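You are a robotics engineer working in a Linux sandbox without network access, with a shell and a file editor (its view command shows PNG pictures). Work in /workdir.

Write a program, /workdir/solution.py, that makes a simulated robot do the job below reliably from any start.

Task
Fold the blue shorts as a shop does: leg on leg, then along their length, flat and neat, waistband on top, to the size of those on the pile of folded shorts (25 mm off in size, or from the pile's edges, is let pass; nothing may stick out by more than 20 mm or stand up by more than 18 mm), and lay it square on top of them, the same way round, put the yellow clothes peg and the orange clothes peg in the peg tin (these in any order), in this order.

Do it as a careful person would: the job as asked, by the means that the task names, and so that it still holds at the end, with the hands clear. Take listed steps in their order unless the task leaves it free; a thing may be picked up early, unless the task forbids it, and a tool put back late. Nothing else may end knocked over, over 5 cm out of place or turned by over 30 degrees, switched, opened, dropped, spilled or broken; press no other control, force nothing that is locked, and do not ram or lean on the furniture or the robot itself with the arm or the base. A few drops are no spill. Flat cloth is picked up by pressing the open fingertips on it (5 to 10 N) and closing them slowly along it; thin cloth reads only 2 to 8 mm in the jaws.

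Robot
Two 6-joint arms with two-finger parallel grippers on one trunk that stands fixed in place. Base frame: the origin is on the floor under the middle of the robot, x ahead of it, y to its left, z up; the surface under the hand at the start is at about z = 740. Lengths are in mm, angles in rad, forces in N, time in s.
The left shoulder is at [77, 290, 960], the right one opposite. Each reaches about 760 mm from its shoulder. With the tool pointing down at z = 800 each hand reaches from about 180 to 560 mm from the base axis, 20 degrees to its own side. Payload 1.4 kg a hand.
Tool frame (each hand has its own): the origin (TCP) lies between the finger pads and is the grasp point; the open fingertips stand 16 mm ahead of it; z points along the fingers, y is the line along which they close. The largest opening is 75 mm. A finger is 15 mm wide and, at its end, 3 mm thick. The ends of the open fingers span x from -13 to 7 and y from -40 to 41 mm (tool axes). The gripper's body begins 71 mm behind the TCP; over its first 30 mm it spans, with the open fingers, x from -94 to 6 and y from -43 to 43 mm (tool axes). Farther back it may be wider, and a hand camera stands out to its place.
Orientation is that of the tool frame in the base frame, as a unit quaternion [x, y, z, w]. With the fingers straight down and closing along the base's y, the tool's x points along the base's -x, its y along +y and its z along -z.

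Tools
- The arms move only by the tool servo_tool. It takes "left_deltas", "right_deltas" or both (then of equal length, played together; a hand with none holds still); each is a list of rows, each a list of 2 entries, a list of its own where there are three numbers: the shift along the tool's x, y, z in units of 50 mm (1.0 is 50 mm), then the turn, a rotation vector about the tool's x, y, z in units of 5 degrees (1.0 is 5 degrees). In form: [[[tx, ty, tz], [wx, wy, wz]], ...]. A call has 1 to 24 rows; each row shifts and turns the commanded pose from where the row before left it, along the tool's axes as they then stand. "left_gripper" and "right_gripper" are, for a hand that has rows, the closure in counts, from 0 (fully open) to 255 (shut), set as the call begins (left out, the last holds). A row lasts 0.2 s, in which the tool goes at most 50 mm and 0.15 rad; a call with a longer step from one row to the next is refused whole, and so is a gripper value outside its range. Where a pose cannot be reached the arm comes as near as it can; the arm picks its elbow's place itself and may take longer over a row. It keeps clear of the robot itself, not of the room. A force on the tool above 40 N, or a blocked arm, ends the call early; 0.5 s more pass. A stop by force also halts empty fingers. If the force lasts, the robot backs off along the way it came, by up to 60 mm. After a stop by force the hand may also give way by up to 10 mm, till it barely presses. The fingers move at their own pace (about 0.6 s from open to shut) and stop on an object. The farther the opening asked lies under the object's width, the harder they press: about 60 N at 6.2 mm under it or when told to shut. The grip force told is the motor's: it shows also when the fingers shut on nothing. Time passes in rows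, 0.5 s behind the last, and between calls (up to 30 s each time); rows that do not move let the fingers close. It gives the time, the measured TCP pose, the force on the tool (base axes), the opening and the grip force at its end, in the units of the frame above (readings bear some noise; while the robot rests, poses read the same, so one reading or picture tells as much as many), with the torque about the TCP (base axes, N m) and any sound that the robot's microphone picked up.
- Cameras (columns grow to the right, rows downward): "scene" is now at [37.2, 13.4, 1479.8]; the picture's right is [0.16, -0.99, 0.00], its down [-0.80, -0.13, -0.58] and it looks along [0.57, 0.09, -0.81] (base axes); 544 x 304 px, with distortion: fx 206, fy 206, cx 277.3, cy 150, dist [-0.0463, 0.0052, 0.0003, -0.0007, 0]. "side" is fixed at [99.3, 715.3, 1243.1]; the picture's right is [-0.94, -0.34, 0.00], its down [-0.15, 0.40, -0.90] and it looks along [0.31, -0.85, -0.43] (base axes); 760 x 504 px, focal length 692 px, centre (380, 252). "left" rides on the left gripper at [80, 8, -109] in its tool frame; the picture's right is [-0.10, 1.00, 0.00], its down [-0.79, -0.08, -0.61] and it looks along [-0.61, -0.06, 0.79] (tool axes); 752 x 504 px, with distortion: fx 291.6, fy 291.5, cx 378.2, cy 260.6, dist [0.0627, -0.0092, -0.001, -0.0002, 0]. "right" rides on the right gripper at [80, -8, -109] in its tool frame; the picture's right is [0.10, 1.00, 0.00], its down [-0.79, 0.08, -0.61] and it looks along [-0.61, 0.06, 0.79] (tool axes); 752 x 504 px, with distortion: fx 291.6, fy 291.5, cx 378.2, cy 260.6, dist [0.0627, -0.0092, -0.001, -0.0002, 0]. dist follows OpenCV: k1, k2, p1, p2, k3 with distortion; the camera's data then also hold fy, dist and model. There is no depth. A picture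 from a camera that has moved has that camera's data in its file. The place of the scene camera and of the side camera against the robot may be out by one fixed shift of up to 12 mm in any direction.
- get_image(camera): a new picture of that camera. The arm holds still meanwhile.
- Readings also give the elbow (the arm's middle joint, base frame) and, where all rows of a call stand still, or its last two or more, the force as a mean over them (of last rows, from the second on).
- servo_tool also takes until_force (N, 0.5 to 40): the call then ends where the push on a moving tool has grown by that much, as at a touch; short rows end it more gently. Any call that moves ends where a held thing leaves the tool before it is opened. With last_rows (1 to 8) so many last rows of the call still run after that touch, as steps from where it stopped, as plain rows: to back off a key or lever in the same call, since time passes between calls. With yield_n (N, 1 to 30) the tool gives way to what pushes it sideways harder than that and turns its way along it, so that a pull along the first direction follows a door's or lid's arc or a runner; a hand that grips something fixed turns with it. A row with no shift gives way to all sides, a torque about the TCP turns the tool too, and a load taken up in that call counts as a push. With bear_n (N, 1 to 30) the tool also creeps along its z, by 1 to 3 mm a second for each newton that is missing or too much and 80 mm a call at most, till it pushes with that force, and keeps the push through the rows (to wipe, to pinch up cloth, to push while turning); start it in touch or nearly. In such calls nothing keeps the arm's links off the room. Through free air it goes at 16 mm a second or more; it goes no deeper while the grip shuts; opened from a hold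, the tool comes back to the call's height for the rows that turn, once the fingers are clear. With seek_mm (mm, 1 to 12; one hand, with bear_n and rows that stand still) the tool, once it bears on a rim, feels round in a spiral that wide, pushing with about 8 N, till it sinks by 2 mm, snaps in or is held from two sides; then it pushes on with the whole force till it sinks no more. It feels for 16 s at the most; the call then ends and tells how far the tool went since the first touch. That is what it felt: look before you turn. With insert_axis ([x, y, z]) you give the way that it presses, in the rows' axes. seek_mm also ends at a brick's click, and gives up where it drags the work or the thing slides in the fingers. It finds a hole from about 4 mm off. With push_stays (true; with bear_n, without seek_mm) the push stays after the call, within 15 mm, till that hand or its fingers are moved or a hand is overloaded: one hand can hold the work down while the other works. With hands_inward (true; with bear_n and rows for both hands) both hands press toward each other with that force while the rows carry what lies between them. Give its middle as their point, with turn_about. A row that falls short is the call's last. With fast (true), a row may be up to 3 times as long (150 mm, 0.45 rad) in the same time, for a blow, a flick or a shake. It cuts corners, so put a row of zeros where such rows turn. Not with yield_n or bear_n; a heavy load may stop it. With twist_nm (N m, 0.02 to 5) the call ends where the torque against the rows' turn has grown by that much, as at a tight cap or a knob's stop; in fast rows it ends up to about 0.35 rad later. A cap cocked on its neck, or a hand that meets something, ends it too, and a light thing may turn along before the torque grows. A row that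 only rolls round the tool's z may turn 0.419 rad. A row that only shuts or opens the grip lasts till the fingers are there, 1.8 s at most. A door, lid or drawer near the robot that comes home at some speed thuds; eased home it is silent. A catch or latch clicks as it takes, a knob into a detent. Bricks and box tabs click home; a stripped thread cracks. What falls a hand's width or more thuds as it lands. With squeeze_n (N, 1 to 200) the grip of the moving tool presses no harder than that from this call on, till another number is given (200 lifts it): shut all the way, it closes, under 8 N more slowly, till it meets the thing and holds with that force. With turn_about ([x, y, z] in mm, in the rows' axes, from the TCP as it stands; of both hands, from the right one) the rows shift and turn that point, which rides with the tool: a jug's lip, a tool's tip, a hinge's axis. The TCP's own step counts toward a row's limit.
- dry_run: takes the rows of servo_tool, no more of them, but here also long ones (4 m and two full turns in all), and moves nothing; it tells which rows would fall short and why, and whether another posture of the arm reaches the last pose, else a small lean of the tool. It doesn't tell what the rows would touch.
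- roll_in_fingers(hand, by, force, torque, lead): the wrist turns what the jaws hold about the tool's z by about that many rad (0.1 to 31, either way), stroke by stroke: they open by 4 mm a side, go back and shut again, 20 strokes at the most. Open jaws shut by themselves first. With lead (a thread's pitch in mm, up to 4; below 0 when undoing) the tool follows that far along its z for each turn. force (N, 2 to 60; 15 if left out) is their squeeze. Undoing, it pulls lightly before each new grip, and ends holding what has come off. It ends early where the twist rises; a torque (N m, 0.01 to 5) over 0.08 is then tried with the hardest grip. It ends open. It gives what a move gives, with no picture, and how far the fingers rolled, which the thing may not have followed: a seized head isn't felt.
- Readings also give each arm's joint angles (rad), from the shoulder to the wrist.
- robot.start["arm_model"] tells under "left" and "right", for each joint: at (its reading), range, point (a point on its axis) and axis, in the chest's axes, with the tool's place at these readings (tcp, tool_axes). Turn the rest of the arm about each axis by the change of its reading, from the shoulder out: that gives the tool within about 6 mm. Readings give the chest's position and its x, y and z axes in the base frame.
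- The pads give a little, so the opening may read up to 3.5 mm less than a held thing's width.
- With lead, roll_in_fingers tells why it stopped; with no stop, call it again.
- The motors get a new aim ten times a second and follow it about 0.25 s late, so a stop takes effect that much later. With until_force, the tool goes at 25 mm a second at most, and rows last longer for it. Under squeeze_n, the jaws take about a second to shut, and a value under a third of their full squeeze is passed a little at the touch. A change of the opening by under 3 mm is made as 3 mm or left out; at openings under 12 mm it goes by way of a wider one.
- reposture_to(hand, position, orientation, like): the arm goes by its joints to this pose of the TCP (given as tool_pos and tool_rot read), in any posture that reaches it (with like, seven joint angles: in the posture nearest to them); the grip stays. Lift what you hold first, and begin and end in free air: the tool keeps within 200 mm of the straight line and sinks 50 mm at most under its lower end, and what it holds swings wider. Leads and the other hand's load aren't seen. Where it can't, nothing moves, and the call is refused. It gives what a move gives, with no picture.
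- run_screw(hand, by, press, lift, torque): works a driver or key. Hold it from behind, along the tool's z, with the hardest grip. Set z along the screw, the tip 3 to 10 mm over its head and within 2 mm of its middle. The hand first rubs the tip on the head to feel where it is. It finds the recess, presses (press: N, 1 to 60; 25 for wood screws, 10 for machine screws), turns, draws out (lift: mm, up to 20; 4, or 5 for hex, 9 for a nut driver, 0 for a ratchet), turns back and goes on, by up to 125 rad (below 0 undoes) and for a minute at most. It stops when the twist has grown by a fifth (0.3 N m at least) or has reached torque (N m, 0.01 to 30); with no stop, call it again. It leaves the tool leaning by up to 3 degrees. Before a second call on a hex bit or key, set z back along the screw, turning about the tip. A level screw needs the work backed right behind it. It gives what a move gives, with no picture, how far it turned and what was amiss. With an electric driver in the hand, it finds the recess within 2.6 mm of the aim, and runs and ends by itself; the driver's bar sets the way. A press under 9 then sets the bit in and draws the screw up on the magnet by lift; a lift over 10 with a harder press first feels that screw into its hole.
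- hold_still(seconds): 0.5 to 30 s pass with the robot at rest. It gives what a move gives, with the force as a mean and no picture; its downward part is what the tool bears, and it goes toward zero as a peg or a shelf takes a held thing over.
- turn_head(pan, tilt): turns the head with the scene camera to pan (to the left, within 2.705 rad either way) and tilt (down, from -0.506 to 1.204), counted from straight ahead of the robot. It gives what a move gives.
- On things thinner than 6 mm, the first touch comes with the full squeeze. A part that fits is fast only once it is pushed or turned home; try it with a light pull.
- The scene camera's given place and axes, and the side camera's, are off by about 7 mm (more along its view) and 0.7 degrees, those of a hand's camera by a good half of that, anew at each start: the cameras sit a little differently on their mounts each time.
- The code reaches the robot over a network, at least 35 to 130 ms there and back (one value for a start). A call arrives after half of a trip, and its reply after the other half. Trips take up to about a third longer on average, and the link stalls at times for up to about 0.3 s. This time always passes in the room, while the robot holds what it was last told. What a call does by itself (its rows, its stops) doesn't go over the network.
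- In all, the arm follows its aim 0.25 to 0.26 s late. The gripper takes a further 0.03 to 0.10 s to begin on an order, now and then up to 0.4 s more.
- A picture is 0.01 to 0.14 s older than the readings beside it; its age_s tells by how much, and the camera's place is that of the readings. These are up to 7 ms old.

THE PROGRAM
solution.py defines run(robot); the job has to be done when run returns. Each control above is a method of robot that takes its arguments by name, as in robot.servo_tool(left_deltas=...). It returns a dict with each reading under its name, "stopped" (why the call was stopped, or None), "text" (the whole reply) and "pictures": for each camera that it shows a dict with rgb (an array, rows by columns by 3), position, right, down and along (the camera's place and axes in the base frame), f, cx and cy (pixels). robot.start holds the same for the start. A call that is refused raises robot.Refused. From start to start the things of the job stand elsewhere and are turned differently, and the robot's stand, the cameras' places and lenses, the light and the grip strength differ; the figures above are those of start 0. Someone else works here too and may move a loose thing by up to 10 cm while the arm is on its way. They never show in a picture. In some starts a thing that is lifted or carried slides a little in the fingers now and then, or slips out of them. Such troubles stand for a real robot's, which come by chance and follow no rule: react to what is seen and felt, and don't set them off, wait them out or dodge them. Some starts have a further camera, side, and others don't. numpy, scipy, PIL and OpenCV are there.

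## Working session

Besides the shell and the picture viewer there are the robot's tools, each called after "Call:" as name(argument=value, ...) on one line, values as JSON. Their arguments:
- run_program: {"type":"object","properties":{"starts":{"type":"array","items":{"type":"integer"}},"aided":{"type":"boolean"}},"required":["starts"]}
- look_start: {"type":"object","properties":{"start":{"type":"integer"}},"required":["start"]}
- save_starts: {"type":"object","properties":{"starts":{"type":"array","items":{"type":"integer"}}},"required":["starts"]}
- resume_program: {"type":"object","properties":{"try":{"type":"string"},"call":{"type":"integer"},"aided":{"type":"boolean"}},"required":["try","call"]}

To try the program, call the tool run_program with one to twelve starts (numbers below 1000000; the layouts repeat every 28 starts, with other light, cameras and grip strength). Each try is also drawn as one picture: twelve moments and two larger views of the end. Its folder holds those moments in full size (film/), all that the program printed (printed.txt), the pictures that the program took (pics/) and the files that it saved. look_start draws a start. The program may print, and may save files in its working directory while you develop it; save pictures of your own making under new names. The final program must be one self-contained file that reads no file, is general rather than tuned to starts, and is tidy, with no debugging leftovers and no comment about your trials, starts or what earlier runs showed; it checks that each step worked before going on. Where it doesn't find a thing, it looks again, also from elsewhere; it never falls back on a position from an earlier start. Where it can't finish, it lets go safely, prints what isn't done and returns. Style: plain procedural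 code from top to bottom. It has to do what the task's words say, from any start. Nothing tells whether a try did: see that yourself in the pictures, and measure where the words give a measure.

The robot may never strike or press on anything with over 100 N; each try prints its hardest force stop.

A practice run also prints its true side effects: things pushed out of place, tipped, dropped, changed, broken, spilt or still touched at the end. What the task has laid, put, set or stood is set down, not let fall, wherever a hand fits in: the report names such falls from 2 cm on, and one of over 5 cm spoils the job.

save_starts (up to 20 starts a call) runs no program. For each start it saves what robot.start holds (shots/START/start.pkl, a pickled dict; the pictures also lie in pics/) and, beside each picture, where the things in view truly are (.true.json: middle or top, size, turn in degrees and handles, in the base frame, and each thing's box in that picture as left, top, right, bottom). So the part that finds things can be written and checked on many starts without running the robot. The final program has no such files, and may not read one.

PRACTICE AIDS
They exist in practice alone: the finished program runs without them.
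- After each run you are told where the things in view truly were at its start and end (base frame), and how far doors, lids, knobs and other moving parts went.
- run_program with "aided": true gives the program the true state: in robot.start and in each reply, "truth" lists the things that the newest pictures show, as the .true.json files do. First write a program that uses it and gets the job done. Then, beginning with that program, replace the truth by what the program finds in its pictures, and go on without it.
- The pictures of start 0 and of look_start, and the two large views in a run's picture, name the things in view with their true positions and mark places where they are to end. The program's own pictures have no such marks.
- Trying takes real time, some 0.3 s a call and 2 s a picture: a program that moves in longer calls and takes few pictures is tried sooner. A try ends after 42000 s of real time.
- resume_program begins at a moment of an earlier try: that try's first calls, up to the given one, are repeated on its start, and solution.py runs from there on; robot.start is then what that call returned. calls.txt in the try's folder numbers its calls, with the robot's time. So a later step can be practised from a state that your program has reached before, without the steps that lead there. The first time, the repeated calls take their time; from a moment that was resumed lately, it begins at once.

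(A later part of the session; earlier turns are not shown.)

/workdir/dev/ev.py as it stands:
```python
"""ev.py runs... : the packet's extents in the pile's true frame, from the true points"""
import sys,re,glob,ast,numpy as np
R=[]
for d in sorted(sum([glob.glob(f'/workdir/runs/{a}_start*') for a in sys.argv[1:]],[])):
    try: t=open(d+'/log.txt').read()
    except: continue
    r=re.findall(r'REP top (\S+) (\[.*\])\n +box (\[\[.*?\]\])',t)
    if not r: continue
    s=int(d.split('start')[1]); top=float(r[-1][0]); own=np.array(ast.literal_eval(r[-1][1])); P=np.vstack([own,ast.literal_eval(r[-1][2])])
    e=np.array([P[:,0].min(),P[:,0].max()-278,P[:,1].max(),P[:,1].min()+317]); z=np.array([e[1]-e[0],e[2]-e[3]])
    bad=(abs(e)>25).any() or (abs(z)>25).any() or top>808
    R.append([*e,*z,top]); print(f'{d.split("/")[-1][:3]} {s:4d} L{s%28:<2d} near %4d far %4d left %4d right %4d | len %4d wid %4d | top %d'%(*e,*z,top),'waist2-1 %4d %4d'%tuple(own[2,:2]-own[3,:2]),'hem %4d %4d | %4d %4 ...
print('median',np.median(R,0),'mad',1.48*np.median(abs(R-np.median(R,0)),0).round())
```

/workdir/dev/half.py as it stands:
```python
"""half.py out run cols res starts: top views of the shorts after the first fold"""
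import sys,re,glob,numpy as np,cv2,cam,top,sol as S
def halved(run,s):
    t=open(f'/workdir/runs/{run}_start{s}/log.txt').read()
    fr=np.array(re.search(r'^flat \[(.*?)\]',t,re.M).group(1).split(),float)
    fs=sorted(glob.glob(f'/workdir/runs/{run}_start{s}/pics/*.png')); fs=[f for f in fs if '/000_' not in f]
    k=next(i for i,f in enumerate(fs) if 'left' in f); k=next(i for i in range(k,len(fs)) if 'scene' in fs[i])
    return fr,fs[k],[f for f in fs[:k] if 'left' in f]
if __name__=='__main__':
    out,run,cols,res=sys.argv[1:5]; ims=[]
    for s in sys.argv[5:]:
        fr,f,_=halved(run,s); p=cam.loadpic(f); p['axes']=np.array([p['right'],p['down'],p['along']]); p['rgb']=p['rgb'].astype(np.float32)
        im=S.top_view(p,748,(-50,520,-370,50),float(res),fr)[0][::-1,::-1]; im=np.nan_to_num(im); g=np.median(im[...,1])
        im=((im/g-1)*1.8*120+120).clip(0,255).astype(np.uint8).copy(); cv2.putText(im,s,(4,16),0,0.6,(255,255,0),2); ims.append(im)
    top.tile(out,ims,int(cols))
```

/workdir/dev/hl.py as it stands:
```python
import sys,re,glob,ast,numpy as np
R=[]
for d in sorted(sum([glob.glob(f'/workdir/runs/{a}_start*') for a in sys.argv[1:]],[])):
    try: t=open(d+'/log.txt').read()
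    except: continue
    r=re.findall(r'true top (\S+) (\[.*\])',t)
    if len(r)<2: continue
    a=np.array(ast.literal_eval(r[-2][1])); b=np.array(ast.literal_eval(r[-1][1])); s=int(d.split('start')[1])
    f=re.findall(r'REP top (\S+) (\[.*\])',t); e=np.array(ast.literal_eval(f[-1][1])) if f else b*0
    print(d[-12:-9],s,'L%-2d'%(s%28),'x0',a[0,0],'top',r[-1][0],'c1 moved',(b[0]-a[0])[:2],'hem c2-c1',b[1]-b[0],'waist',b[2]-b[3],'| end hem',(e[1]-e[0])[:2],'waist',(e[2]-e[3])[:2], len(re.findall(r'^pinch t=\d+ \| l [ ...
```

Call:
run_program(starts=[757,758,762,764,766,767,768,771,772,777,792,800], aided=true)

```text
start 757: the program ran to its end; ended at 131 s after 105 calls; force stops 0; side effects: none; picture: runs/061_start757/film.png
truly, at the start (base frame, mm): blue shorts middle [503.0, 310.0, 743.0], its own corners (two of the hem, then the upper outer ends) [[265.0, -7.0, 746.0], [265.0, 627.0, 746.0], [745.0, 508.0, 747.0], [744.0, 115.0, 750.0]], the middle of its top edge [745.0, 310.0, 743.0], 100% lying open; yellow clothes peg middle [370.0, -46.0, 748.0], turned -35.0 degrees; peg tin top [327.0, -240.0, 744.0], turned -105.0 degrees; orange clothes peg middle [353.0, -119.0, 748.0], turned -5.0 degrees; peg tin middle [327.0, -240.0, 765.0], turned -105.0 degrees; red stopper middle [393.0, -395.0, 785.0], turned -90.0 degrees; green stopper middle [445.0, -395.0, 785.0], turned -90.0 degrees; folded red shorts middle [599.0, -162.0, 764.0], turned -91.0 degrees; folded beige shorts middle [593.0, -157.0, 748.0], turned -93.0 degrees; mustard lid middle [506.0, -395.0, 774.0], turned -90.0 degrees; cruet post middle [565.0, -395.0, 806.0], turned -90.0 degrees; mustard pot middle [385.0, -505.0, 762.0], turned -90.0 degrees
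truly, at the end (base frame, mm): blue shorts middle [585.0, -135.0, 781.0], its own corners (two of the hem, then the upper outer ends) [[669.0, -310.0, 777.0], [653.0, -313.0, 774.0], [715.0, -201.0, 788.0], [732.0, -190.0, 778.0]], the middle of its top edge [730.0, -13.0, 793.0], 31% lying open; yellow clothes peg middle [370.0, -46.0, 748.0], turned -35.0 degrees; peg tin top [327.0, -240.0, 744.0], turned -105.0 degrees; orange clothes peg middle [353.0, -119.0, 748.0], turned -5.0 degrees; mustard pot middle [385.0, -505.0, 762.0], turned -90.0 degrees; red stopper middle [393.0, -395.0, 785.0], turned -90.0 degrees; blue liner middle [385.0, -585.0, 767.0], turned -90.0 degrees; green stopper middle [445.0, -395.0, 785.0], turned -90.0 degrees; mustard lid middle [506.0, -395.0, 774.0], turned -90.0 degrees; peg tin middle [327.0, -240.0, 765.0], turned -105.0 degrees; gallery plate middle [525.0, -532.0, 748.0], turned -90.0 degrees; cruet post middle [565.0, -395.0, 806.0], turned -90.0 degrees; cruet base middle [500.0, -740.0, 768.0], turned -90.0 degrees

start 758: the program ran to its end; ended at 132 s after 99 calls; force stops 0; side effects: none; picture: runs/061_start758/film.png
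truly, at the start (base frame, mm): blue shorts middle [503.0, 310.0, 743.0], its own corners (two of the hem, then the upper outer ends) [[265.0, -7.0, 746.0], [265.0, 627.0, 746.0], [745.0, 508.0, 747.0], [744.0, 115.0, 750.0]], the middle of its top edge [745.0, 310.0, 743.0], 100% lying open; yellow clothes peg middle [286.0, -30.0, 748.0], turned -8.0 degrees; peg tin top [351.0, -243.0, 744.0], turned -67.0 degrees; orange clothes peg middle [262.0, -114.0, 748.0], turned -134.0 degrees; peg tin middle [351.0, -243.0, 765.0], turned -67.0 degrees; folded red shorts middle [589.0, -171.0, 764.0], turned -85.0 degrees; folded beige shorts middle [583.0, -166.0, 748.0], turned -87.0 degrees; red stopper middle [393.0, -395.0, 785.0], turned -90.0 degrees; green stopper middle [445.0, -395.0, 785.0], turned -90.0 degrees; mustard lid middle [506.0, -395.0, 774.0], turned -90.0 degrees; cruet post middle [565.0, -395.0, 806.0], turned -90.0 degrees
truly, at the end (base frame, mm): blue shorts middle [568.0, -149.0, 781.0], its own corners (two of the hem, then the upper outer ends) [[656.0, -319.0, 781.0], [633.0, -332.0, 775.0], [710.0, -201.0, 783.0], [729.0, -178.0, 779.0]], the middle of its top edge [702.0, -12.0, 798.0], 32% lying open; yellow clothes peg middle [286.0, -30.0, 748.0], turned -8.0 degrees; peg tin top [351.0, -243.0, 744.0], turned -67.0 degrees; orange clothes peg middle [262.0, -114.0, 748.0], turned -134.0 degrees; mustard pot middle [385.0, -505.0, 762.0], turned -90.0 degrees; blue liner middle [385.0, -585.0, 767.0], turned -90.0 degrees; red stopper middle [393.0, -395.0, 785.0], turned -90.0 degrees; green stopper middle [445.0, -395.0, 785.0], turned -90.0 degrees; mustard lid middle [506.0, -395.0, 774.0], turned -90.0 degrees; peg tin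 middle [351.0, -243.0, 765.0], turned -67.0 degrees; gallery plate middle [525.0, -532.0, 748.0], turned -90.0 degrees; cruet post middle [565.0, -395.0, 806.0], turned -90.0 degrees; cruet base middle [500.0, -740.0, 768.0], turned -90.0 degrees

start 762: the program ran to its end; ended at 125 s after 101 calls; force stops 0; side effects: none; picture: runs/061_start762/film.png
truly, at the start (base frame, mm): blue shorts middle [553.0, 210.0, 743.0], its own corners (two of the hem, then the upper outer ends) [[315.0, -107.0, 746.0], [315.0, 527.0, 746.0], [795.0, 408.0, 747.0], [794.0, 15.0, 750.0]], the middle of its top edge [795.0, 210.0, 743.0], 100% lying open; yellow clothes peg middle [296.0, -163.0, 748.0], turned 95.0 degrees; peg tin top [358.0, -329.0, 744.0], turned -77.0 degrees; orange clothes peg middle [389.0, -164.0, 748.0], turned 31.0 degrees; peg tin middle [358.0, -329.0, 765.0], turned -77.0 degrees; folded red shorts middle [622.0, -274.0, 764.0], turned -87.0 degrees; folded beige shorts middle [615.0, -268.0, 748.0], turned -90.0 degrees; red stopper middle [443.0, -495.0, 785.0], turned -90.0 degrees; green stopper middle [495.0, -495.0, 785.0], turned -90.0 degrees; mustard lid middle [556.0, -495.0, 774.0], turned -90.0 degrees; cruet post middle [615.0, -495.0, 806.0], turned -90.0 degrees
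truly, at the end (base frame, mm): blue shorts middle [601.0, -260.0, 781.0], its own corners (two of the hem, then the upper outer ends) [[681.0, -432.0, 778.0], [661.0, -436.0, 769.0], [748.0, -313.0, 790.0], [759.0, -307.0, 778.0]], the middle of its top edge [750.0, -129.0, 796.0], 32% lying open; yellow clothes peg middle [296.0, -163.0, 748.0], turned 95.0 degrees; peg tin top [358.0, -329.0, 744.0], turned -77.0 degrees; orange clothes peg middle [389.0, -164.0, 748.0], turned 31.0 degrees; red stopper middle [443.0, -495.0, 785.0], turned -90.0 degrees; peg tin middle [358.0, -329.0, 765.0], turned -77.0 degrees; mustard pot middle [435.0, -605.0, 762.0], turned -90.0 degrees; green stopper middle [495.0, -495.0, 785.0], turned -90.0 degrees; blue liner middle [435.0, -685.0, 767.0], turned -90.0 degrees; mustard lid middle [556.0, -495.0, 774.0], turned -90.0 degrees; cruet post middle [615.0, -495.0, 806.0], turned -90.0 degrees

start 764: the program ran to its end; ended at 139 s after 113 calls; force stops 0; side effects: none; picture: runs/061_start764/film.png
truly, at the start (base frame, mm): blue shorts middle [403.0, 210.0, 743.0], its own corners (two of the hem, then the upper outer ends) [[165.0, -107.0, 746.0], [165.0, 527.0, 746.0], [645.0, 408.0, 747.0], [644.0, 15.0, 750.0]], the middle of its top edge [645.0, 210.0, 743.0], 100% lying open; yellow clothes peg middle [211.0, -161.0, 748.0], turned 6.0 degrees; peg tin top [229.0, -360.0, 744.0], turned -89.0 degrees; orange clothes peg middle [258.0, -270.0, 748.0], turned 8.0 degrees; peg tin middle [229.0, -360.0, 765.0], turned -89.0 degrees; folded red shorts middle [482.0, -279.0, 764.0], turned -91.0 degrees; folded beige shorts middle [476.0, -274.0, 748.0], turned -94.0 degrees;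 red stopper middle [293.0, -495.0, 785.0], turned -90.0 degrees; green stopper middle [345.0, -495.0, 785.0], turned -90.0 degrees; mustard lid middle [406.0, -495.0, 774.0], turned -90.0 degrees; cruet post middle [465.0, -495.0, 806.0], turned -90.0 degrees
truly, at the end (base frame, mm): blue shorts middle [468.0, -257.0, 781.0], its own corners (two of the hem, then the upper outer ends) [[537.0, -443.0, 776.0], [525.0, -435.0, 773.0], [603.0, -314.0, 789.0], [613.0, -322.0, 779.0]], the middle of its top edge [613.0, -131.0, 782.0], 31% lying open; yellow clothes peg middle [211.0, -161.0, 748.0], turned 6.0 degrees; peg tin top [229.0, -360.0, 744.0], turned -89.0 degrees; orange clothes peg middle [258.0, -270.0, 748.0], turned 8.0 degrees; red stopper middle [293.0, -495.0, 785.0], turned -90.0 degrees; green stopper middle [345.0, -495.0, 785.0], turned -90.0 degrees; mustard pot middle [285.0, -605.0, 762.0], turned -90.0 degrees; mustard lid middle [406.0, -495.0, 774.0], turned -90.0 degrees; peg tin middle [229.0, -360.0, 765.0], turned -89.0 degrees; blue liner middle [285.0, -685.0, 767.0], turned -90.0 degrees; cruet post middle [465.0, -495.0, 806.0], turned -90.0 degrees; gallery plate middle [425.0, -632.0, 748.0], turned -90.0 degrees; folded red shorts middle [482.0, -279.0, 764.0], turned -91.0 degrees

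start 766: the simulator could not run this start; take another

start 767: the program ran to its end; ended at 139 s after 107 calls; force stops 0; side effects: none; picture: runs/061_start767/film.png
truly, at the start (base frame, mm): blue shorts middle [553.0, 160.0, 743.0], its own corners (two of the hem, then the upper outer ends) [[315.0, -157.0, 746.0], [315.0, 477.0, 746.0], [795.0, 358.0, 747.0], [794.0, -35.0, 750.0]], the middle of its top edge [795.0, 160.0, 743.0], 100% lying open; yellow clothes peg middle [382.0, -192.0, 748.0], turned -15.0 degrees; peg tin top [405.0, -388.0, 744.0], turned -102.0 degrees; orange clothes peg middle [402.0, -269.0, 748.0], turned 25.0 degrees; peg tin middle [405.0, -388.0, 765.0], turned -102.0 degrees; red stopper middle [443.0, -545.0, 785.0], turned -90.0 degrees; green stopper middle [495.0, -545.0, 785.0], turned -90.0 degrees; folded red shorts middle [659.0, -338.0, 764.0], turned -93.0 degrees; folded beige shorts middle [653.0, -332.0, 748.0], turned -95.0 degrees; mustard lid middle [556.0, -545.0, 774.0], turned -90.0 degrees
truly, at the end (base frame, mm): blue shorts middle [646.0, -319.0, 781.0], its own corners (two of the hem, then the upper outer ends) [[703.0, -507.0, 776.0], [710.0, -493.0, 772.0], [777.0, -384.0, 792.0], [798.0, -365.0, 775.0]], the middle of its top edge [794.0, -195.0, 790.0], 31% lying open; yellow clothes peg middle [383.0, -201.0, 748.0], turned -2.0 degrees; peg tin top [405.0, -388.0, 744.0], turned -102.0 degrees; orange clothes peg middle [402.0, -269.0, 748.0], turned 25.0 degrees; red stopper middle [443.0, -545.0, 785.0], turned -90.0 degrees; peg tin middle [405.0, -388.0, 765.0], turned -102.0 degrees; green stopper middle [495.0, -545.0, 785.0], turned -90.0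 degrees; mustard pot middle [435.0, -655.0, 762.0], turned -90.0 degrees; blue liner middle [435.0, -735.0, 767.0], turned -90.0 degrees; mustard lid middle [556.0, -545.0, 774.0], turned -90.0 degrees; cruet post middle [615.0, -545.0, 806.0], turned -90.0 degrees

start 768: the simulator could not run this start; take another

start 771: the program ran to its end; ended at 133 s after 103 calls; force stops 0; side effects: none; picture: runs/061_start771/film.png
truly, at the start (base frame, mm): blue shorts middle [453.0, 210.0, 743.0], its own corners (two of the hem, then the upper outer ends) [[215.0, -107.0, 746.0], [215.0, 527.0, 746.0], [695.0, 408.0, 747.0], [694.0, 15.0, 750.0]], the middle of its top edge [695.0, 210.0, 743.0], 100% lying open; yellow clothes peg middle [283.0, -146.0, 748.0], turned 12.0 degrees; peg tin top [262.0, -349.0, 744.0], turned -106.0 degrees; orange clothes peg middle [248.0, -207.0, 748.0], turned -1.0 degrees; folded red shorts middle [509.0, -272.0, 764.0], turned -90.0 degrees; peg tin middle [262.0, -349.0, 765.0], turned -106.0 degrees; folded beige shorts middle [503.0, -266.0, 748.0], turned -93.0 degrees; green stopper middle [395.0, -495.0, 785.0], turned -90.0 degrees; red stopper middle [343.0, -495.0, 785.0], turned -90.0 degrees; mustard lid middle [456.0, -495.0, 774.0], turned -90.0 degrees; cruet post middle [515.0, -495.0, 806.0], turned -90.0 degrees; mustard pot middle [335.0, -605.0, 762.0], turned -90.0 degrees; gallery plate middle [475.0, -632.0, 748.0], turned -90.0 degrees
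truly, at the end (base frame, mm): blue shorts middle [485.0, -243.0, 781.0], its own corners (two of the hem, then the upper outer ends) [[578.0, -425.0, 767.0], [563.0, -409.0, 773.0], [629.0, -284.0, 794.0], [629.0, -294.0, 778.0]], the middle of its top edge [619.0, -102.0, 774.0], 31% lying open; yellow clothes peg middle [283.0, -146.0, 748.0], turned 12.0 degrees; peg tin top [262.0, -349.0, 744.0], turned -106.0 degrees; orange clothes peg middle [248.0, -207.0, 748.0], turned -1.0 degrees; red stopper middle [343.0, -495.0, 785.0], turned -90.0 degrees; green stopper middle [395.0, -495.0, 785.0], turned -90.0 degrees; mustard pot middle [335.0, -605.0, 762.0], turned -90.0 degrees; peg tin middle [262.0, -349.0, 765.0], turned -106.0 degrees; blue liner middle [335.0, -685.0, 767.0], turned -90.0 degrees; mustard lid middle [456.0, -495.0, 774.0], turned -90.0 degrees; cruet post middle [515.0, -495.0, 806.0], turned -90.0 degrees; gallery plate middle [475.0, -632.0, 748.0], turned -90.0 degrees

start 772: the program ran to its end; ended at 136 s after 107 calls; force stops 0; side effects: none; picture: runs/061_start772/film.png
truly, at the start (base frame, mm): blue shorts middle [553.0, 210.0, 743.0], its own corners (two of the hem, then the upper outer ends) [[315.0, -107.0, 746.0], [315.0, 527.0, 746.0], [795.0, 408.0, 747.0], [794.0, 15.0, 750.0]], the middle of its top edge [795.0, 210.0, 743.0], 100% lying open; yellow clothes peg middle [346.0, -133.0, 748.0], turned -8.0 degrees; peg tin top [423.0, -335.0, 744.0], turned -122.0 degrees; orange clothes peg middle [451.0, -217.0, 748.0], turned 26.0 degrees; red stopper middle [443.0, -495.0, 785.0], turned -90.0 degrees; mustard pot middle [435.0, -605.0, 762.0], turned -90.0 degrees; green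 stopper middle [495.0, -495.0, 785.0], turned -90.0 degrees; blue liner middle [435.0, -685.0, 767.0], turned -90.0 degrees; peg tin middle [423.0, -335.0, 765.0], turned -122.0 degrees; mustard lid middle [556.0, -495.0, 774.0], turned -90.0 degrees; cruet post middle [615.0, -495.0, 806.0], turned -90.0 degrees; gallery plate middle [575.0, -632.0, 748.0], turned -90.0 degrees; cruet base middle [550.0, -840.0, 768.0], turned -90.0 degrees
truly, at the end (base frame, mm): blue shorts middle [651.0, -239.0, 781.0], its own corners (two of the hem, then the upper outer ends) [[720.0, -419.0, 787.0], [719.0, -407.0, 773.0], [776.0, -314.0, 788.0], [797.0, -302.0, 779.0]], the middle of its top edge [804.0, -130.0, 797.0], 30% lying open; yellow clothes peg middle [347.0, -139.0, 748.0], turned -7.0 degrees; peg tin top [423.0, -335.0, 744.0], turned -122.0 degrees; orange clothes peg middle [451.0, -217.0, 748.0], turned 26.0 degrees; red stopper middle [443.0, -495.0, 785.0], turned -90.0 degrees; mustard pot middle [435.0, -605.0, 762.0], turned -90.0 degrees; green stopper middle [495.0, -495.0, 785.0], turned -90.0 degrees; peg tin middle [423.0, -335.0, 765.0], turned -122.0 degrees; blue liner middle [435.0, -685.0, 767.0], turned -90.0 degrees; mustard lid middle [556.0, -495.0, 774.0], turned -90.0 degrees; cruet post middle [615.0, -495.0, 806.0], turned -90.0 degrees

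start 777: the program ran to its end; ended at 132 s after 105 calls; force stops 0; side effects: none; picture: runs/061_start777/film.png
truly, at the start (base frame, mm): blue shorts middle [553.0, 210.0, 743.0], its own corners (two of the hem, then the upper outer ends) [[315.0, -107.0, 746.0], [315.0, 527.0, 746.0], [795.0, 408.0, 747.0], [794.0, 15.0, 750.0]], the middle of its top edge [795.0, 210.0, 743.0], 100% lying open; yellow clothes peg middle [351.0, -143.0, 748.0], turned 14.0 degrees; peg tin top [353.0, -331.0, 744.0], turned -83.0 degrees; orange clothes peg middle [392.0, -205.0, 748.0], turned -17.0 degrees; peg tin middle [353.0, -331.0, 765.0], turned -83.0 degrees; red stopper middle [443.0, -495.0, 785.0], turned -90.0 degrees; folded red shorts middle [611.0, -267.0, 764.0], turned -88.0 degrees; folded beige shorts middle [604.0, -262.0, 748.0], turned -90.0 degrees; green stopper middle [495.0, -495.0, 785.0], turned -90.0 degrees; mustard lid middle [556.0, -495.0, 774.0], turned -90.0 degrees; cruet post middle [615.0, -495.0, 806.0], turned -90.0 degrees
truly, at the end (base frame, mm): blue shorts middle [587.0, -247.0, 781.0], its own corners (two of the hem, then the upper outer ends) [[670.0, -419.0, 781.0], [653.0, -425.0, 773.0], [731.0, -297.0, 791.0], [747.0, -290.0, 779.0]], the middle of its top edge [729.0, -113.0, 797.0], 31% lying open; yellow clothes peg middle [354.0, -149.0, 748.0], turned 6.0 degrees; peg tin top [353.0, -331.0, 744.0], turned -83.0 degrees; orange clothes peg middle [392.0, -205.0, 748.0], turned -17.0 degrees; red stopper middle [443.0, -495.0, 785.0], turned -90.0 degrees; peg tin middle [353.0, -331.0, 765.0], turned -83.0 degrees; mustard pot middle [435.0, -605.0, 762.0], turned -90.0 degrees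; green stopper middle [495.0, -495.0, 785.0], turned -90.0 degrees; blue liner middle [435.0, -685.0, 767.0], turned -90.0 degrees; mustard lid middle [556.0, -495.0, 774.0], turned -90.0 degrees

start 792: the program ran to its end; ended at 141 s after 111 calls; force stops 0; side effects: none; picture: runs/061_start792/film.png
truly, at the start (base frame, mm): blue shorts middle [403.0, 210.0, 743.0], its own corners (two of the hem, then the upper outer ends) [[165.0, -107.0, 746.0], [165.0, 527.0, 746.0], [645.0, 408.0, 747.0], [644.0, 15.0, 750.0]], the middle of its top edge [645.0, 210.0, 743.0], 100% lying open; yellow clothes peg middle [211.0, -161.0, 748.0], turned 6.0 degrees; peg tin top [229.0, -360.0, 744.0], turned -89.0 degrees; orange clothes peg middle [258.0, -270.0, 748.0], turned 8.0 degrees; peg tin middle [229.0, -360.0, 765.0], turned -89.0 degrees; folded red shorts middle [482.0, -279.0, 764.0], turned -91.0 degrees; folded beige shorts middle [476.0, -274.0, 748.0], turned -94.0 degrees; red stopper middle [293.0, -495.0, 785.0], turned -90.0 degrees; green stopper middle [345.0, -495.0, 785.0], turned -90.0 degrees; mustard lid middle [406.0, -495.0, 774.0], turned -90.0 degrees; cruet post middle [465.0, -495.0, 806.0], turned -90.0 degrees; mustard pot middle [285.0, -605.0, 762.0], turned -90.0 degrees
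truly, at the end (base frame, mm): blue shorts middle [467.0, -253.0, 781.0], its own corners (two of the hem, then the upper outer ends) [[566.0, -416.0, 773.0], [525.0, -432.0, 774.0], [605.0, -307.0, 791.0], [618.0, -311.0, 780.0]], the middle of its top edge [612.0, -124.0, 790.0], 32% lying open; yellow clothes peg middle [211.0, -161.0, 748.0], turned 6.0 degrees; peg tin top [229.0, -360.0, 744.0], turned -89.0 degrees; orange clothes peg middle [258.0, -270.0, 748.0], turned 8.0 degrees; red stopper middle [293.0, -495.0, 785.0], turned -90.0 degrees; green stopper middle [345.0, -495.0, 785.0], turned -90.0 degrees; mustard pot middle [285.0, -605.0, 762.0], turned -90.0 degrees; mustard lid middle [406.0, -495.0, 774.0], turned -90.0 degrees; peg tin middle [229.0, -360.0, 765.0], turned -89.0 degrees; blue liner middle [285.0, -685.0, 767.0], turned -90.0 degrees; cruet post middle [465.0, -495.0, 806.0], turned -90.0 degrees; gallery plate middle [425.0, -632.0, 748.0], turned -90.0 degrees; folded red shorts middle [482.0, -279.0, 764.0], turned -91.0 degrees; folded beige shorts middle [476.0, -274.0, 748.0], turned -94.0 degrees

start 800: the program ran to its end; ended at 131 s after 103 calls; force stops 0; side effects: none; picture: runs/061_start800/film.png
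truly, at the start (base frame, mm): blue shorts middle [553.0, 210.0, 743.0], its own corners (two of the hem, then the upper outer ends) [[315.0, -107.0, 746.0], [315.0, 527.0, 746.0], [795.0, 408.0, 747.0], [794.0, 15.0, 750.0]], the middle of its top edge [795.0, 210.0, 743.0], 100% lying open; yellow clothes peg middle [346.0, -133.0, 748.0], turned -8.0 degrees; peg tin top [423.0, -335.0, 744.0], turned -122.0 degrees; orange clothes peg middle [451.0, -217.0, 748.0], turned 26.0 degrees; red stopper middle [443.0, -495.0, 785.0], turned -90.0 degrees; mustard pot middle [435.0, -605.0, 762.0], turned -90.0 degrees; green stopper middle [495.0, -495.0, 785.0], turned -90.0 degrees; blue liner middle [435.0, -685.0, 767.0], turned -90.0 degrees; peg tin middle [423.0, -335.0, 765.0], turned -122.0 degrees; mustard lid middle [556.0, -495.0, 774.0], turned -90.0 degrees; cruet post middle [615.0, -495.0, 806.0], turned -90.0 degrees; gallery plate middle [575.0, -632.0, 748.0], turned -90.0 degrees; cruet base middle [550.0, -840.0, 768.0], turned -90.0 degrees
truly, at the end (base frame, mm): blue shorts middle [653.0, -240.0, 781.0], its own corners (two of the hem, then the upper outer ends) [[726.0, -422.0, 786.0], [718.0, -415.0, 776.0], [783.0, -313.0, 782.0], [808.0, -282.0, 779.0]], the middle of its top edge [797.0, -120.0, 796.0], 31% lying open; yellow clothes peg middle [346.0, -134.0, 748.0], turned -7.0 degrees; peg tin top [414.0, -334.0, 744.0], turned -122.0 degrees; orange clothes peg middle [451.0, -217.0, 748.0], turned 26.0 degrees; red stopper middle [443.0, -495.0, 785.0], turned -90.0 degrees; mustard pot middle [435.0, -605.0, 762.0], turned -90.0 degrees; green stopper middle [495.0, -495.0, 785.0], turned -90.0 degrees; peg tin middle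 [414.0, -334.0, 765.0], turned -122.0 degrees; blue liner middle [435.0, -685.0, 767.0], turned -90.0 degrees; mustard lid middle [556.0, -495.0, 774.0], turned -90.0 degrees; cruet post middle [615.0, -495.0, 806.0], turned -90.0 degrees
```

```bash
cd /workdir/dev; python ev.py 061; for d in ../runs/061_start*; do echo ${d##*start} $(grep -E "DOWN|PAT|REP|Not|Move|!!" $d/log.txt | sed -E 's/\[\[.*//' | tr -s ' ' | tr '\n' ';' | cut -c1-220); grep -E "^release" $d/log.txt; grep -E "^press" $d/log.txt | tail -2 | tr '\n' ' '; echo; done; python hl.py 061
```

```text
061  757 L1  near   -9 far   -6 left    6 right   10 | len    3 wid   -4 | top 799 waist2-1  -16  -11 hem  212 -304 |  196 -307 n=1 
061  758 L2  near  -18 far    0 left    0 right   -5 | len   18 wid    5 | top 800 waist2-1  -21  -21 hem  193 -311 |  169 -322 n=1 
061  762 L6  near  -13 far   -1 left  -11 right   -5 | len   12 wid   -6 | top 799 waist2-1  -11   -6 hem  190 -319 |  169 -322 n=1 
061  764 L8  near   -4 far   -7 left    3 right   -4 | len   -3 wid    7 | top 800 waist2-1  -10    8 hem  197 -321 |  185 -313 n=1 
061  766 L10 near  -12 far    6 left    2 right   13 | len   18 wid  -11 | top 801 waist2-1  -29  -31 hem  203 -304 |  172 -287 n=1 
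061  767 L11 near   -3 far    2 left   -1 right   -8 | len    5 wid    7 | top 804 waist2-1  -20  -20 hem  193 -325 |  199 -311 n=1 
061  768 L12 near    2 far   -2 left   -1 right   -2 | len   -4 wid    1 | top 801 waist2-1  -11   -1 hem  199 -310 |  174 -319 n=1 
061  771 L15 near   -7 far  -19 left   14 right    7 | len  -12 wid    7 | top 798 waist2-1    0   10 hem  211 -310 |  195 -294 n=1 
061  772 L16 near  -14 far   -9 left    5 right    6 | len    5 wid   -1 | top 800 waist2-1  -20  -13 hem  198 -311 |  196 -299 n=1 
061  777 L21 near  -13 far   -4 left   -3 right    1 | len    9 wid   -4 | top 804 waist2-1  -16   -6 hem  193 -311 |  175 -316 n=1 
061  792 L8  near   -9 far   -2 left    3 right    7 | len    7 wid   -4 | top 799 waist2-1  -14    4 hem  225 -294 |  185 -310 n=1 
061  800 L16 near   -8 far    1 left    0 right    3 | len    9 wid   -3 | top 798 waist2-1  -24  -32 hem  204 -314 |  196 -307 n=1 
median [ -9.  -2.   1.   2.   6.  -2. 800.] mad [5.92 5.92 2.96 8.88 5.92 5.92 1.48]
757 REP top 822.0 ; DOWN top 799.0 ; PAT top 800.0 ; PAT top 799.0 ; REP top 799.0 ;
release t=105 | l [496 -29 785] d=[-2  2  4] Fz=3 w=21.7 | r [ 466 -246  787] d=[10  8  8] Fz=0 w=22.4
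press t=117 | l [533 -26 784] d=[21 -7 49] Fz=13 w=7.2 press t=127 | l [501 -76 787] d=[15 -9 42] Fz=10 w=7.2 
758 REP top 826.0 ; DOWN top 800.0 ; PAT top 800.0 ; PAT top 800.0 ; REP top 800.0 ;
release t=110 | l [457 -49 792] d=[ 7 -8 15] Fz=2 w=22.4 | r [ 460 -261  783] d=[ 0  3 -3] Fz=-2 w=22.4
press t=121 | l [483 -39 774] d=[ 8 -1 35] Fz=12 w=7.0 press t=128 | l [459 -89 778] d=[ 5 -7 40] Fz=11 w=7.6 
762 REP top 809.0 ; DOWN top 799.0 ; PAT top 801.0 ; PAT top 799.0 ; REP top 799.0 ;
release t=102 | l [ 469 -148  785] d=[ 0 -6 -6] Fz=-2 w=22.3 | r [ 480 -362  786] d=[ 4  2 -1] Fz=-2 w=21.7
press t=113 | l [ 504 -147  783] d=[ 19 -12  47] Fz=7 w=8.1 press t=120 | l [ 474 -201  786] d=[ 10 -17  48] Fz=8 w=7.8 
764 REP top 826.0 ;Move cut short: out of reach; !! ['right hand out of reach, approached as far as the arm can: row 1 (row 1: joint 3 at its end (1 is at the shoulder); short by 13.0 mm and 0.0 rad)'] ;Move cut short: out
release t=116 | l [ 363 -144  790] d=[  4 -12  17] Fz=3 w=22.0 | r [ 350 -357  791] d=[38 -1 30] Fz=8 w=21.2
press t=126 | l [ 393 -138  775] d=[ 8 -6 39] Fz=11 w=7.6 press t=134 | l [ 361 -190  779] d=[  6 -13  36] Fz=7 w=7.6 
766 REP top 829.0 ; DOWN top 802.0 ; PAT top 800.0 ; PAT top 801.0 ; REP top 801.0 ;
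release t=102 | l [ 553 -190  786] d=[ -1  -9 -10] Fz=0 w=21.8 | r [ 550 -400  788] d=[6 4 0] Fz=-2 w=22.1
press t=112 | l [ 584 -183  774] d=[10 -3 32] Fz=5 w=7.7 press t=118 | l [ 554 -235  774] d=[  8 -13  45] Fz=7 w=7.7 
767 REP top 814.0 ;Move cut short: out of reach; !! ["left hand out of reach, approached as far as the arm can: row 1 (row 1: the arm can't take that pose from this posture; short by 0.0 mm and 0.087 rad)"] ; DOWN top 805.0
release t=112 | l [ 550 -217  793] d=[0 0 0] Fz=-1 w=21.8 | r [ 528 -429  785] d=[8 3 1] Fz=-2 w=21.8
press t=123 | l [ 580 -214  788] d=[-3 -2 32] Fz=7 w=7.5 press t=134 | l [ 545 -257  789] d=[-9  2 21] Fz=6 w=7.6 
768 REP top 821.0 ; DOWN top 805.0 ; PAT top 805.0 ; PAT top 801.0 ; REP top 801.0 ;
release t=100 | l [ 466 -175  787] d=[-1 -3 -7] Fz=-2 w=21.8 | r [ 464 -390  784] d=[6 5 1] Fz=-2 w=22.1
press t=110 | l [ 500 -170  779] d=[15 -6 40] Fz=8 w=7.3 press t=120 | l [ 464 -221  781] d=[  6 -13  41] Fz=8 w=7.3 
771 Move cut short: out of reach; !! ["left hand out of reach, approached as far as the arm can: row 2 (row 2: the arm would meet the robot's body; short by 1.0 mm and 0.087 rad)"] ; REP top 845.0 ; DOWN top 806.0 ; PAT top
release t=106 | l [ 404 -134  789] d=[-21  -3 -16] Fz=3 w=21.4 | r [ 382 -351  782] d=[14  4 11] Fz=1 w=21.8
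press t=121 | l [ 430 -125  778] d=[-20   6  -6] Fz=10 w=7.3 press t=128 | l [ 400 -174  781] d=[-21   3   2] Fz=13 w=7.3 
772 REP top 823.0 ; DOWN top 800.0 ; PAT top 800.0 ; PAT top 800.0 ; REP top 800.0 ;
release t=107 | l [ 560 -124  783] d=[ -1  -3 -14] Fz=0 w=22.2 | r [ 545 -339  785] d=[13  5 10] Fz=1 w=21.8
press t=122 | l [ 588 -118  775] d=[ 9 -5 36] Fz=6 w=8.6 press t=131 | l [ 559 -166  776] d=[  9 -10  40] Fz=6 w=7.0 
777 REP top 815.0 ; DOWN top 803.0 ; PAT top 802.0 ; PAT top 804.0 ; REP top 804.0 ;
release t=107 | l [ 469 -144  786] d=[ 2 -7 -5] Fz=1 w=22.3 | r [ 471 -357  780] d=[7 2 2] Fz=-1 w=22.7
press t=119 | l [ 503 -143  783] d=[ 19 -11  50] Fz=10 w=7.9 press t=128 | l [ 474 -193  787] d=[ 10 -16  45] Fz=8 w=8.3 
792 REP top 826.0 ; DOWN top 799.0 ; PAT top 799.0 ; PAT top 799.0 ; REP top 799.0 ;
release t=118 | l [ 358 -143  791] d=[  3 -11  18] Fz=2 w=19.8 | r [ 331 -356  778] d=[11 -1  7] Fz=2 w=22.4
press t=128 | l [ 386 -138  777] d=[ 7 -5 40] Fz=10 w=7.3 press t=136 | l [ 353 -184  783] d=[  3 -10  36] Fz=9 w=7.3 
800 REP top 816.0 ; DOWN top 800.0 ; PAT top 798.0 ; PAT top 798.0 ; REP top 798.0 ;
release t=107 | l [ 565 -125  795] d=[ 3 -1  4] Fz=-0 w=22.4 | r [ 526 -343  784] d=[13  3 10] Fz=-1 w=22.4
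press t=119 | l [ 598 -121  777] d=[14 -7 48] Fz=7 w=8.8 press t=126 | l [ 569 -171  783] d=[ 10 -12  45] Fz=8 w=7.0 
061 757 L1  x0 265 top 768.0 c1 moved [ 1 -7] hem c2-c1 [-2  1 17] waist [-8 -3 10] | end hem [-16  -3] waist [-16 -11] 1
061 758 L2  x0 265 top 766.0 c1 moved [-4 -1] hem c2-c1 [-1 -4 18] waist [ -9 -15   7] | end hem [-24 -11] waist [-21 -21] 1
061 762 L6  x0 315 top 767.0 c1 moved [ -1 -23] hem c2-c1 [13 -7 23] waist [-3 -3 11] | end hem [-21  -3] waist [-11  -6] 1
061 764 L8  x0 262 top 765.0 c1 moved [-5 -5] hem c2-c1 [11  2 14] waist [ 4 18  6] | end hem [-12   8] waist [-10   8] 1
061 766 L10 x0 315 top 766.0 c1 moved [-71   3] hem c2-c1 [ 0 12 23] waist [-13 -10   7] | end hem [-31  17] waist [-29 -31] 1
061 767 L11 x0 315 top 782.0 c1 moved [-11 -23] hem c2-c1 [  8 -12  26] waist [-18  -1   7] | end hem [ 6 14] waist [-20 -20] 1
061 768 L12 x0 315 top 768.0 c1 moved [-10 -20] hem c2-c1 [16 -7 18] waist [-3  5  9] | end hem [-25  -9] waist [-11  -1] 1
061 771 L15 x0 215 top 766.0 c1 moved [-12  -3] hem c2-c1 [ 7  7 16] waist [-3 10  8] | end hem [-16  16] waist [ 0 10] 1
061 772 L16 x0 315 top 768.0 c1 moved [  8 -20] hem c2-c1 [10 -4 24] waist [-9  0 10] | end hem [-2 12] waist [-20 -13] 1
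061 777 L21 x0 315 top 772.0 c1 moved [ -1 -22] hem c2-c1 [ 19 -12  16] waist [-10   7   8] | end hem [-18  -5] waist [-16  -6] 1
061 792 L8  x0 267 top 765.0 c1 moved [ 0 -7] hem c2-c1 [16 -3 17] waist [ 3 15  6] | end hem [-40 -16] waist [-14   4] 1
061 800 L16 x0 315 top 767.0 c1 moved [ -2 -14] hem c2-c1 [ 7 -4 23] waist [-10 -10   8] | end hem [-8  7] waist [-24 -32] 1
```

```bash
cd /workdir/dev; for s in 764 767; do echo == $s; sed -n '/^hang/,$p' ../runs/061_start$s/log.txt | grep -v "box\|tin" | cut -c1-230; done; sed -n '1,16p' ../runs/061_start767/log.txt | cut -c1-200; python half.py h061 061 6 1.5 757 758 762 764 766 767 768 771 772 777 792 800
```

```text
== 764
hang t=101 | l [ 452   78 1054] d=[ -7  -3 -26] Fz=-5 w=7.6 | r [ 459 -129 1092] d=[ 1 14 -7] Fz=2 w=7.2
  grips [ -20. -243.]
pile [ 346.9 -118.9   -1.4] true [ 345.8 -118.6   -1. ]
sag t=104 | l [ 482 -145 1106] d=[ -7  -2 -27] Fz=-4 w=7.2 | r [ 486 -359 1121] d=[  3   7 -12] Fz=3 w=6.4
   dry every row is in reach
sag t=110 | l [ 424 -152  846] d=[ 3 -9 -8] Fz=-4 w=6.8 | r [ 420 -355  844] d=[14 11  5] Fz=-4 w=6.4
sag t=111 | l [ 373 -149  809] d=[ 2 -8 -1] Fz=-2 w=6.8 | r [ 376 -353  810] d=[22 11 13] Fz=4 w=6.4
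    REP top 826.0 [[203, -319, 774], [192, -312, 773], [275, -182, 788], [283, -194, 779], [273, -3, 778]]
Laid out: waistband at 278 (least 274), left edge at 4.
sag t=112 | l [ 367 -152  801] d=[  5 -11  17] Fz=2 w=6.8 | r [ 368 -361  799] d=[35  3 29] Fz=5 w=6.4
sag t=114 | l [ 366 -151  800] d=[  5 -15  21] Fz=2 w=6.8 | r [ 362 -359  798] d=[43  0 33] Fz=7 w=6.4
   ?? [[28.47, 0.06], [60.05, 0.2]] []
release t=116 | l [ 363 -144  790] d=[  4 -12  17] Fz=3 w=22.0 | r [ 350 -357  791] d=[38 -1 30] Fz=8 w=21.2
Move cut short: out of reach
   !! ['right hand out of reach, approached as far as the arm can: row 1 (row 1: joint 3 at its end (1 is at the shoulder); short by 13.0 mm and 0.0 rad)'] [[8.94, 0.02], [48.6, 0.16]]
Move cut short: out of reach
   !! ['right hand out of reach, approached as far as the arm can: row 1 (row 1: joint 3 at its end (1 is at the shoulder); short by 27.0 mm and 0.0 rad)'] [[9.57, 0.03], [0.0, 0.0]]
    DOWN top 800.0 [[197, -321, 774], [185, -313, 772], [266, -185, 787], [273, -198, 778], [267, -5, 778]]
   REPOSTURE right [15.2  0.1]
  down to [ -2.   1. -10.] d [ 3.  0. 15.]
press t=126 | l [ 393 -138  775] d=[ 8 -6 39] Fz=11 w=7.6
    PAT top 803.0 [[197, -321, 776], [185, -313, 773], [261, -191, 790], [271, -199, 779], [267, -8, 782]]
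  down to [-2. -1.  9.] d [ 2. -1.  9.]
press t=134 | l [ 361 -190  779] d=[  6 -13  36] Fz=7 w=7.6
    PAT top 800.0 [[197, -321, 776], [185, -313, 773], [261, -191, 789], [271, -199, 779], [267, -8, 782]]
    REP top 800.0 [[197, -321, 776], [185, -313, 773], [261, -191, 789], [271, -199, 779], [267, -8, 782]]
On the pile: waistband at 268 (least 266), left edge at -1.
Done: the blue shorts folded square on the pile
end t=139
== 767
hang t=97 | l [ 503  -19 1055] d=[ -6  -4 -15] Fz=-5 w=6.6 | r [ 507 -231 1076] d=[ -5   8 -16] Fz=0 w=6.2
  grips [ -25.2 -248.2]
pile [ 533.7 -188.2   -2.1] true [ 528.5 -172.9   -3. ]
sag t=100 | l [ 597 -213 1115] d=[  1   0 -18] Fz=-5 w=6.3 | r [ 588 -431 1122] d=[  2   5 -11] Fz=1 w=6.0
   dry every row is in reach
sag t=105 | l [ 602 -221  855] d=[ 1 -5 10] Fz=-1 w=5.9 | r [ 597 -430  829] d=[ 5  9 -9] Fz=-4 w=5.7
sag t=107 | l [ 572 -217  794] d=[10 -3  2] Fz=-2 w=5.8 | r [ 555 -426  802] d=[ 7 11 -9] Fz=-4 w=5.7
    REP top 814.0 [[202, -326, 774], [207, -304, 768], [275, -200, 795], [293, -183, 762], [290, -14, 790]]
Laid out: waistband at 284 (least 282), left edge at 0.
sag t=108 | l [ 554 -220  793] d=[15 -5 12] Fz=-2 w=5.8 | r [ 546 -433  796] d=[14  5  4] Fz=-2 w=5.7
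sag t=109 | l [ 549 -219  793] d=[15 -8 15] Fz=-1 w=5.8 | r [ 542 -431  796] d=[18  2  8] Fz=-2 w=5.7
Move cut short: out of reach
   !! ["left hand out of reach, approached as far as the arm can: row 1 (row 1: the arm can't take that pose from this posture; short by 0.0 mm and 0.087 rad)"] [[0.0, 0.0], [8.94, 0.03]]
release t=112 | l [ 550 -217  793] d=[0 0 0] Fz=-1 w=21.8 | r [ 528 -429  785] d=[8 3 1] Fz=-2 w=21.8
    DOWN top 805.0 [[193, -325, 776], [199, -311, 772], [259, -197, 795], [280, -179, 775], [267, -9, 790]]
  down to [ 1. -1. 10.] d [-12.   9.  -3.]
press t=123 | l [ 580 -214  788] d=[-3 -2 32] Fz=7 w=7.5
    PAT top 805.0 [[193, -325, 776], [199, -311, 772], [260, -198, 793], [280, -179, 775], [267, -9, 790]]
  down to [ 1. -3. 24.] d [-14.  10. -16.]
press t=134 | l [ 545 -257  789] d=[-9  2 21] Fz=6 w=7.6
    PAT top 804.0 [[193, -325, 776], [199, -311, 772], [260, -199, 792], [280, -179, 775], [267, -9, 790]]
    REP top 804.0 [[193, -325, 776], [199, -311, 772], [260, -199, 792], [280, -179, 775], [267, -9, 790]]
On the pile: waistband at 274 (least 266), left edge at 6.
Done: the blue shorts folded square on the pile
end t=139
flat [323.6 144.9   0.5]
    true top 757.0 [[315, -157, 746], [315, 477, 746], [795, 358, 747], [794, -35, 750], [795, 160, 743]]
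  mount [4.6 0.2 0. ]
  locate left blue True [ 14.   9. -14.] [-0.8  2.3 -3.6] [133]
  locate left blue True [  3. -20.  -7.] [-2.4  1.4  0.8] [142]
  down to [-2. -1. -1.] d [1. 2. 8.]
press t=20 | l [349 430 743] d=[ 8  7 19] Fz=15 w=53.8
pinch t=24 | l [366 435 745] d=[25 12 21] Fz=9 w=3.8
  down to [ 0.  0. -4.] d [ 5. -0. 16.]
press t=44 | l [ 429 -151  748] d=[ 9 -7 29] Fz=6 w=17.6
  down to [ 1. -1.  6.] d [ 6. -3. 13.]
press t=60 | l [ 396 -149  748] d=[ 8 -7 27] Fz=7 w=17.8
smoothed t=66 | l [ 355 -140  797] d=[ -1   4 -18] Fz=-3 w=74.7
pile [ 535.2 -185.6   -2.3] true [ 528.5 -172.9   -3. ]
halved [289.4 118.6   1.7] scene err [-8.6  5.4 14. ]
    true top 782.0 [[304, -180, 742], [312, -192, 768], [760, -41, 755], [778, -40, 748], [758, 132, 775]]
```

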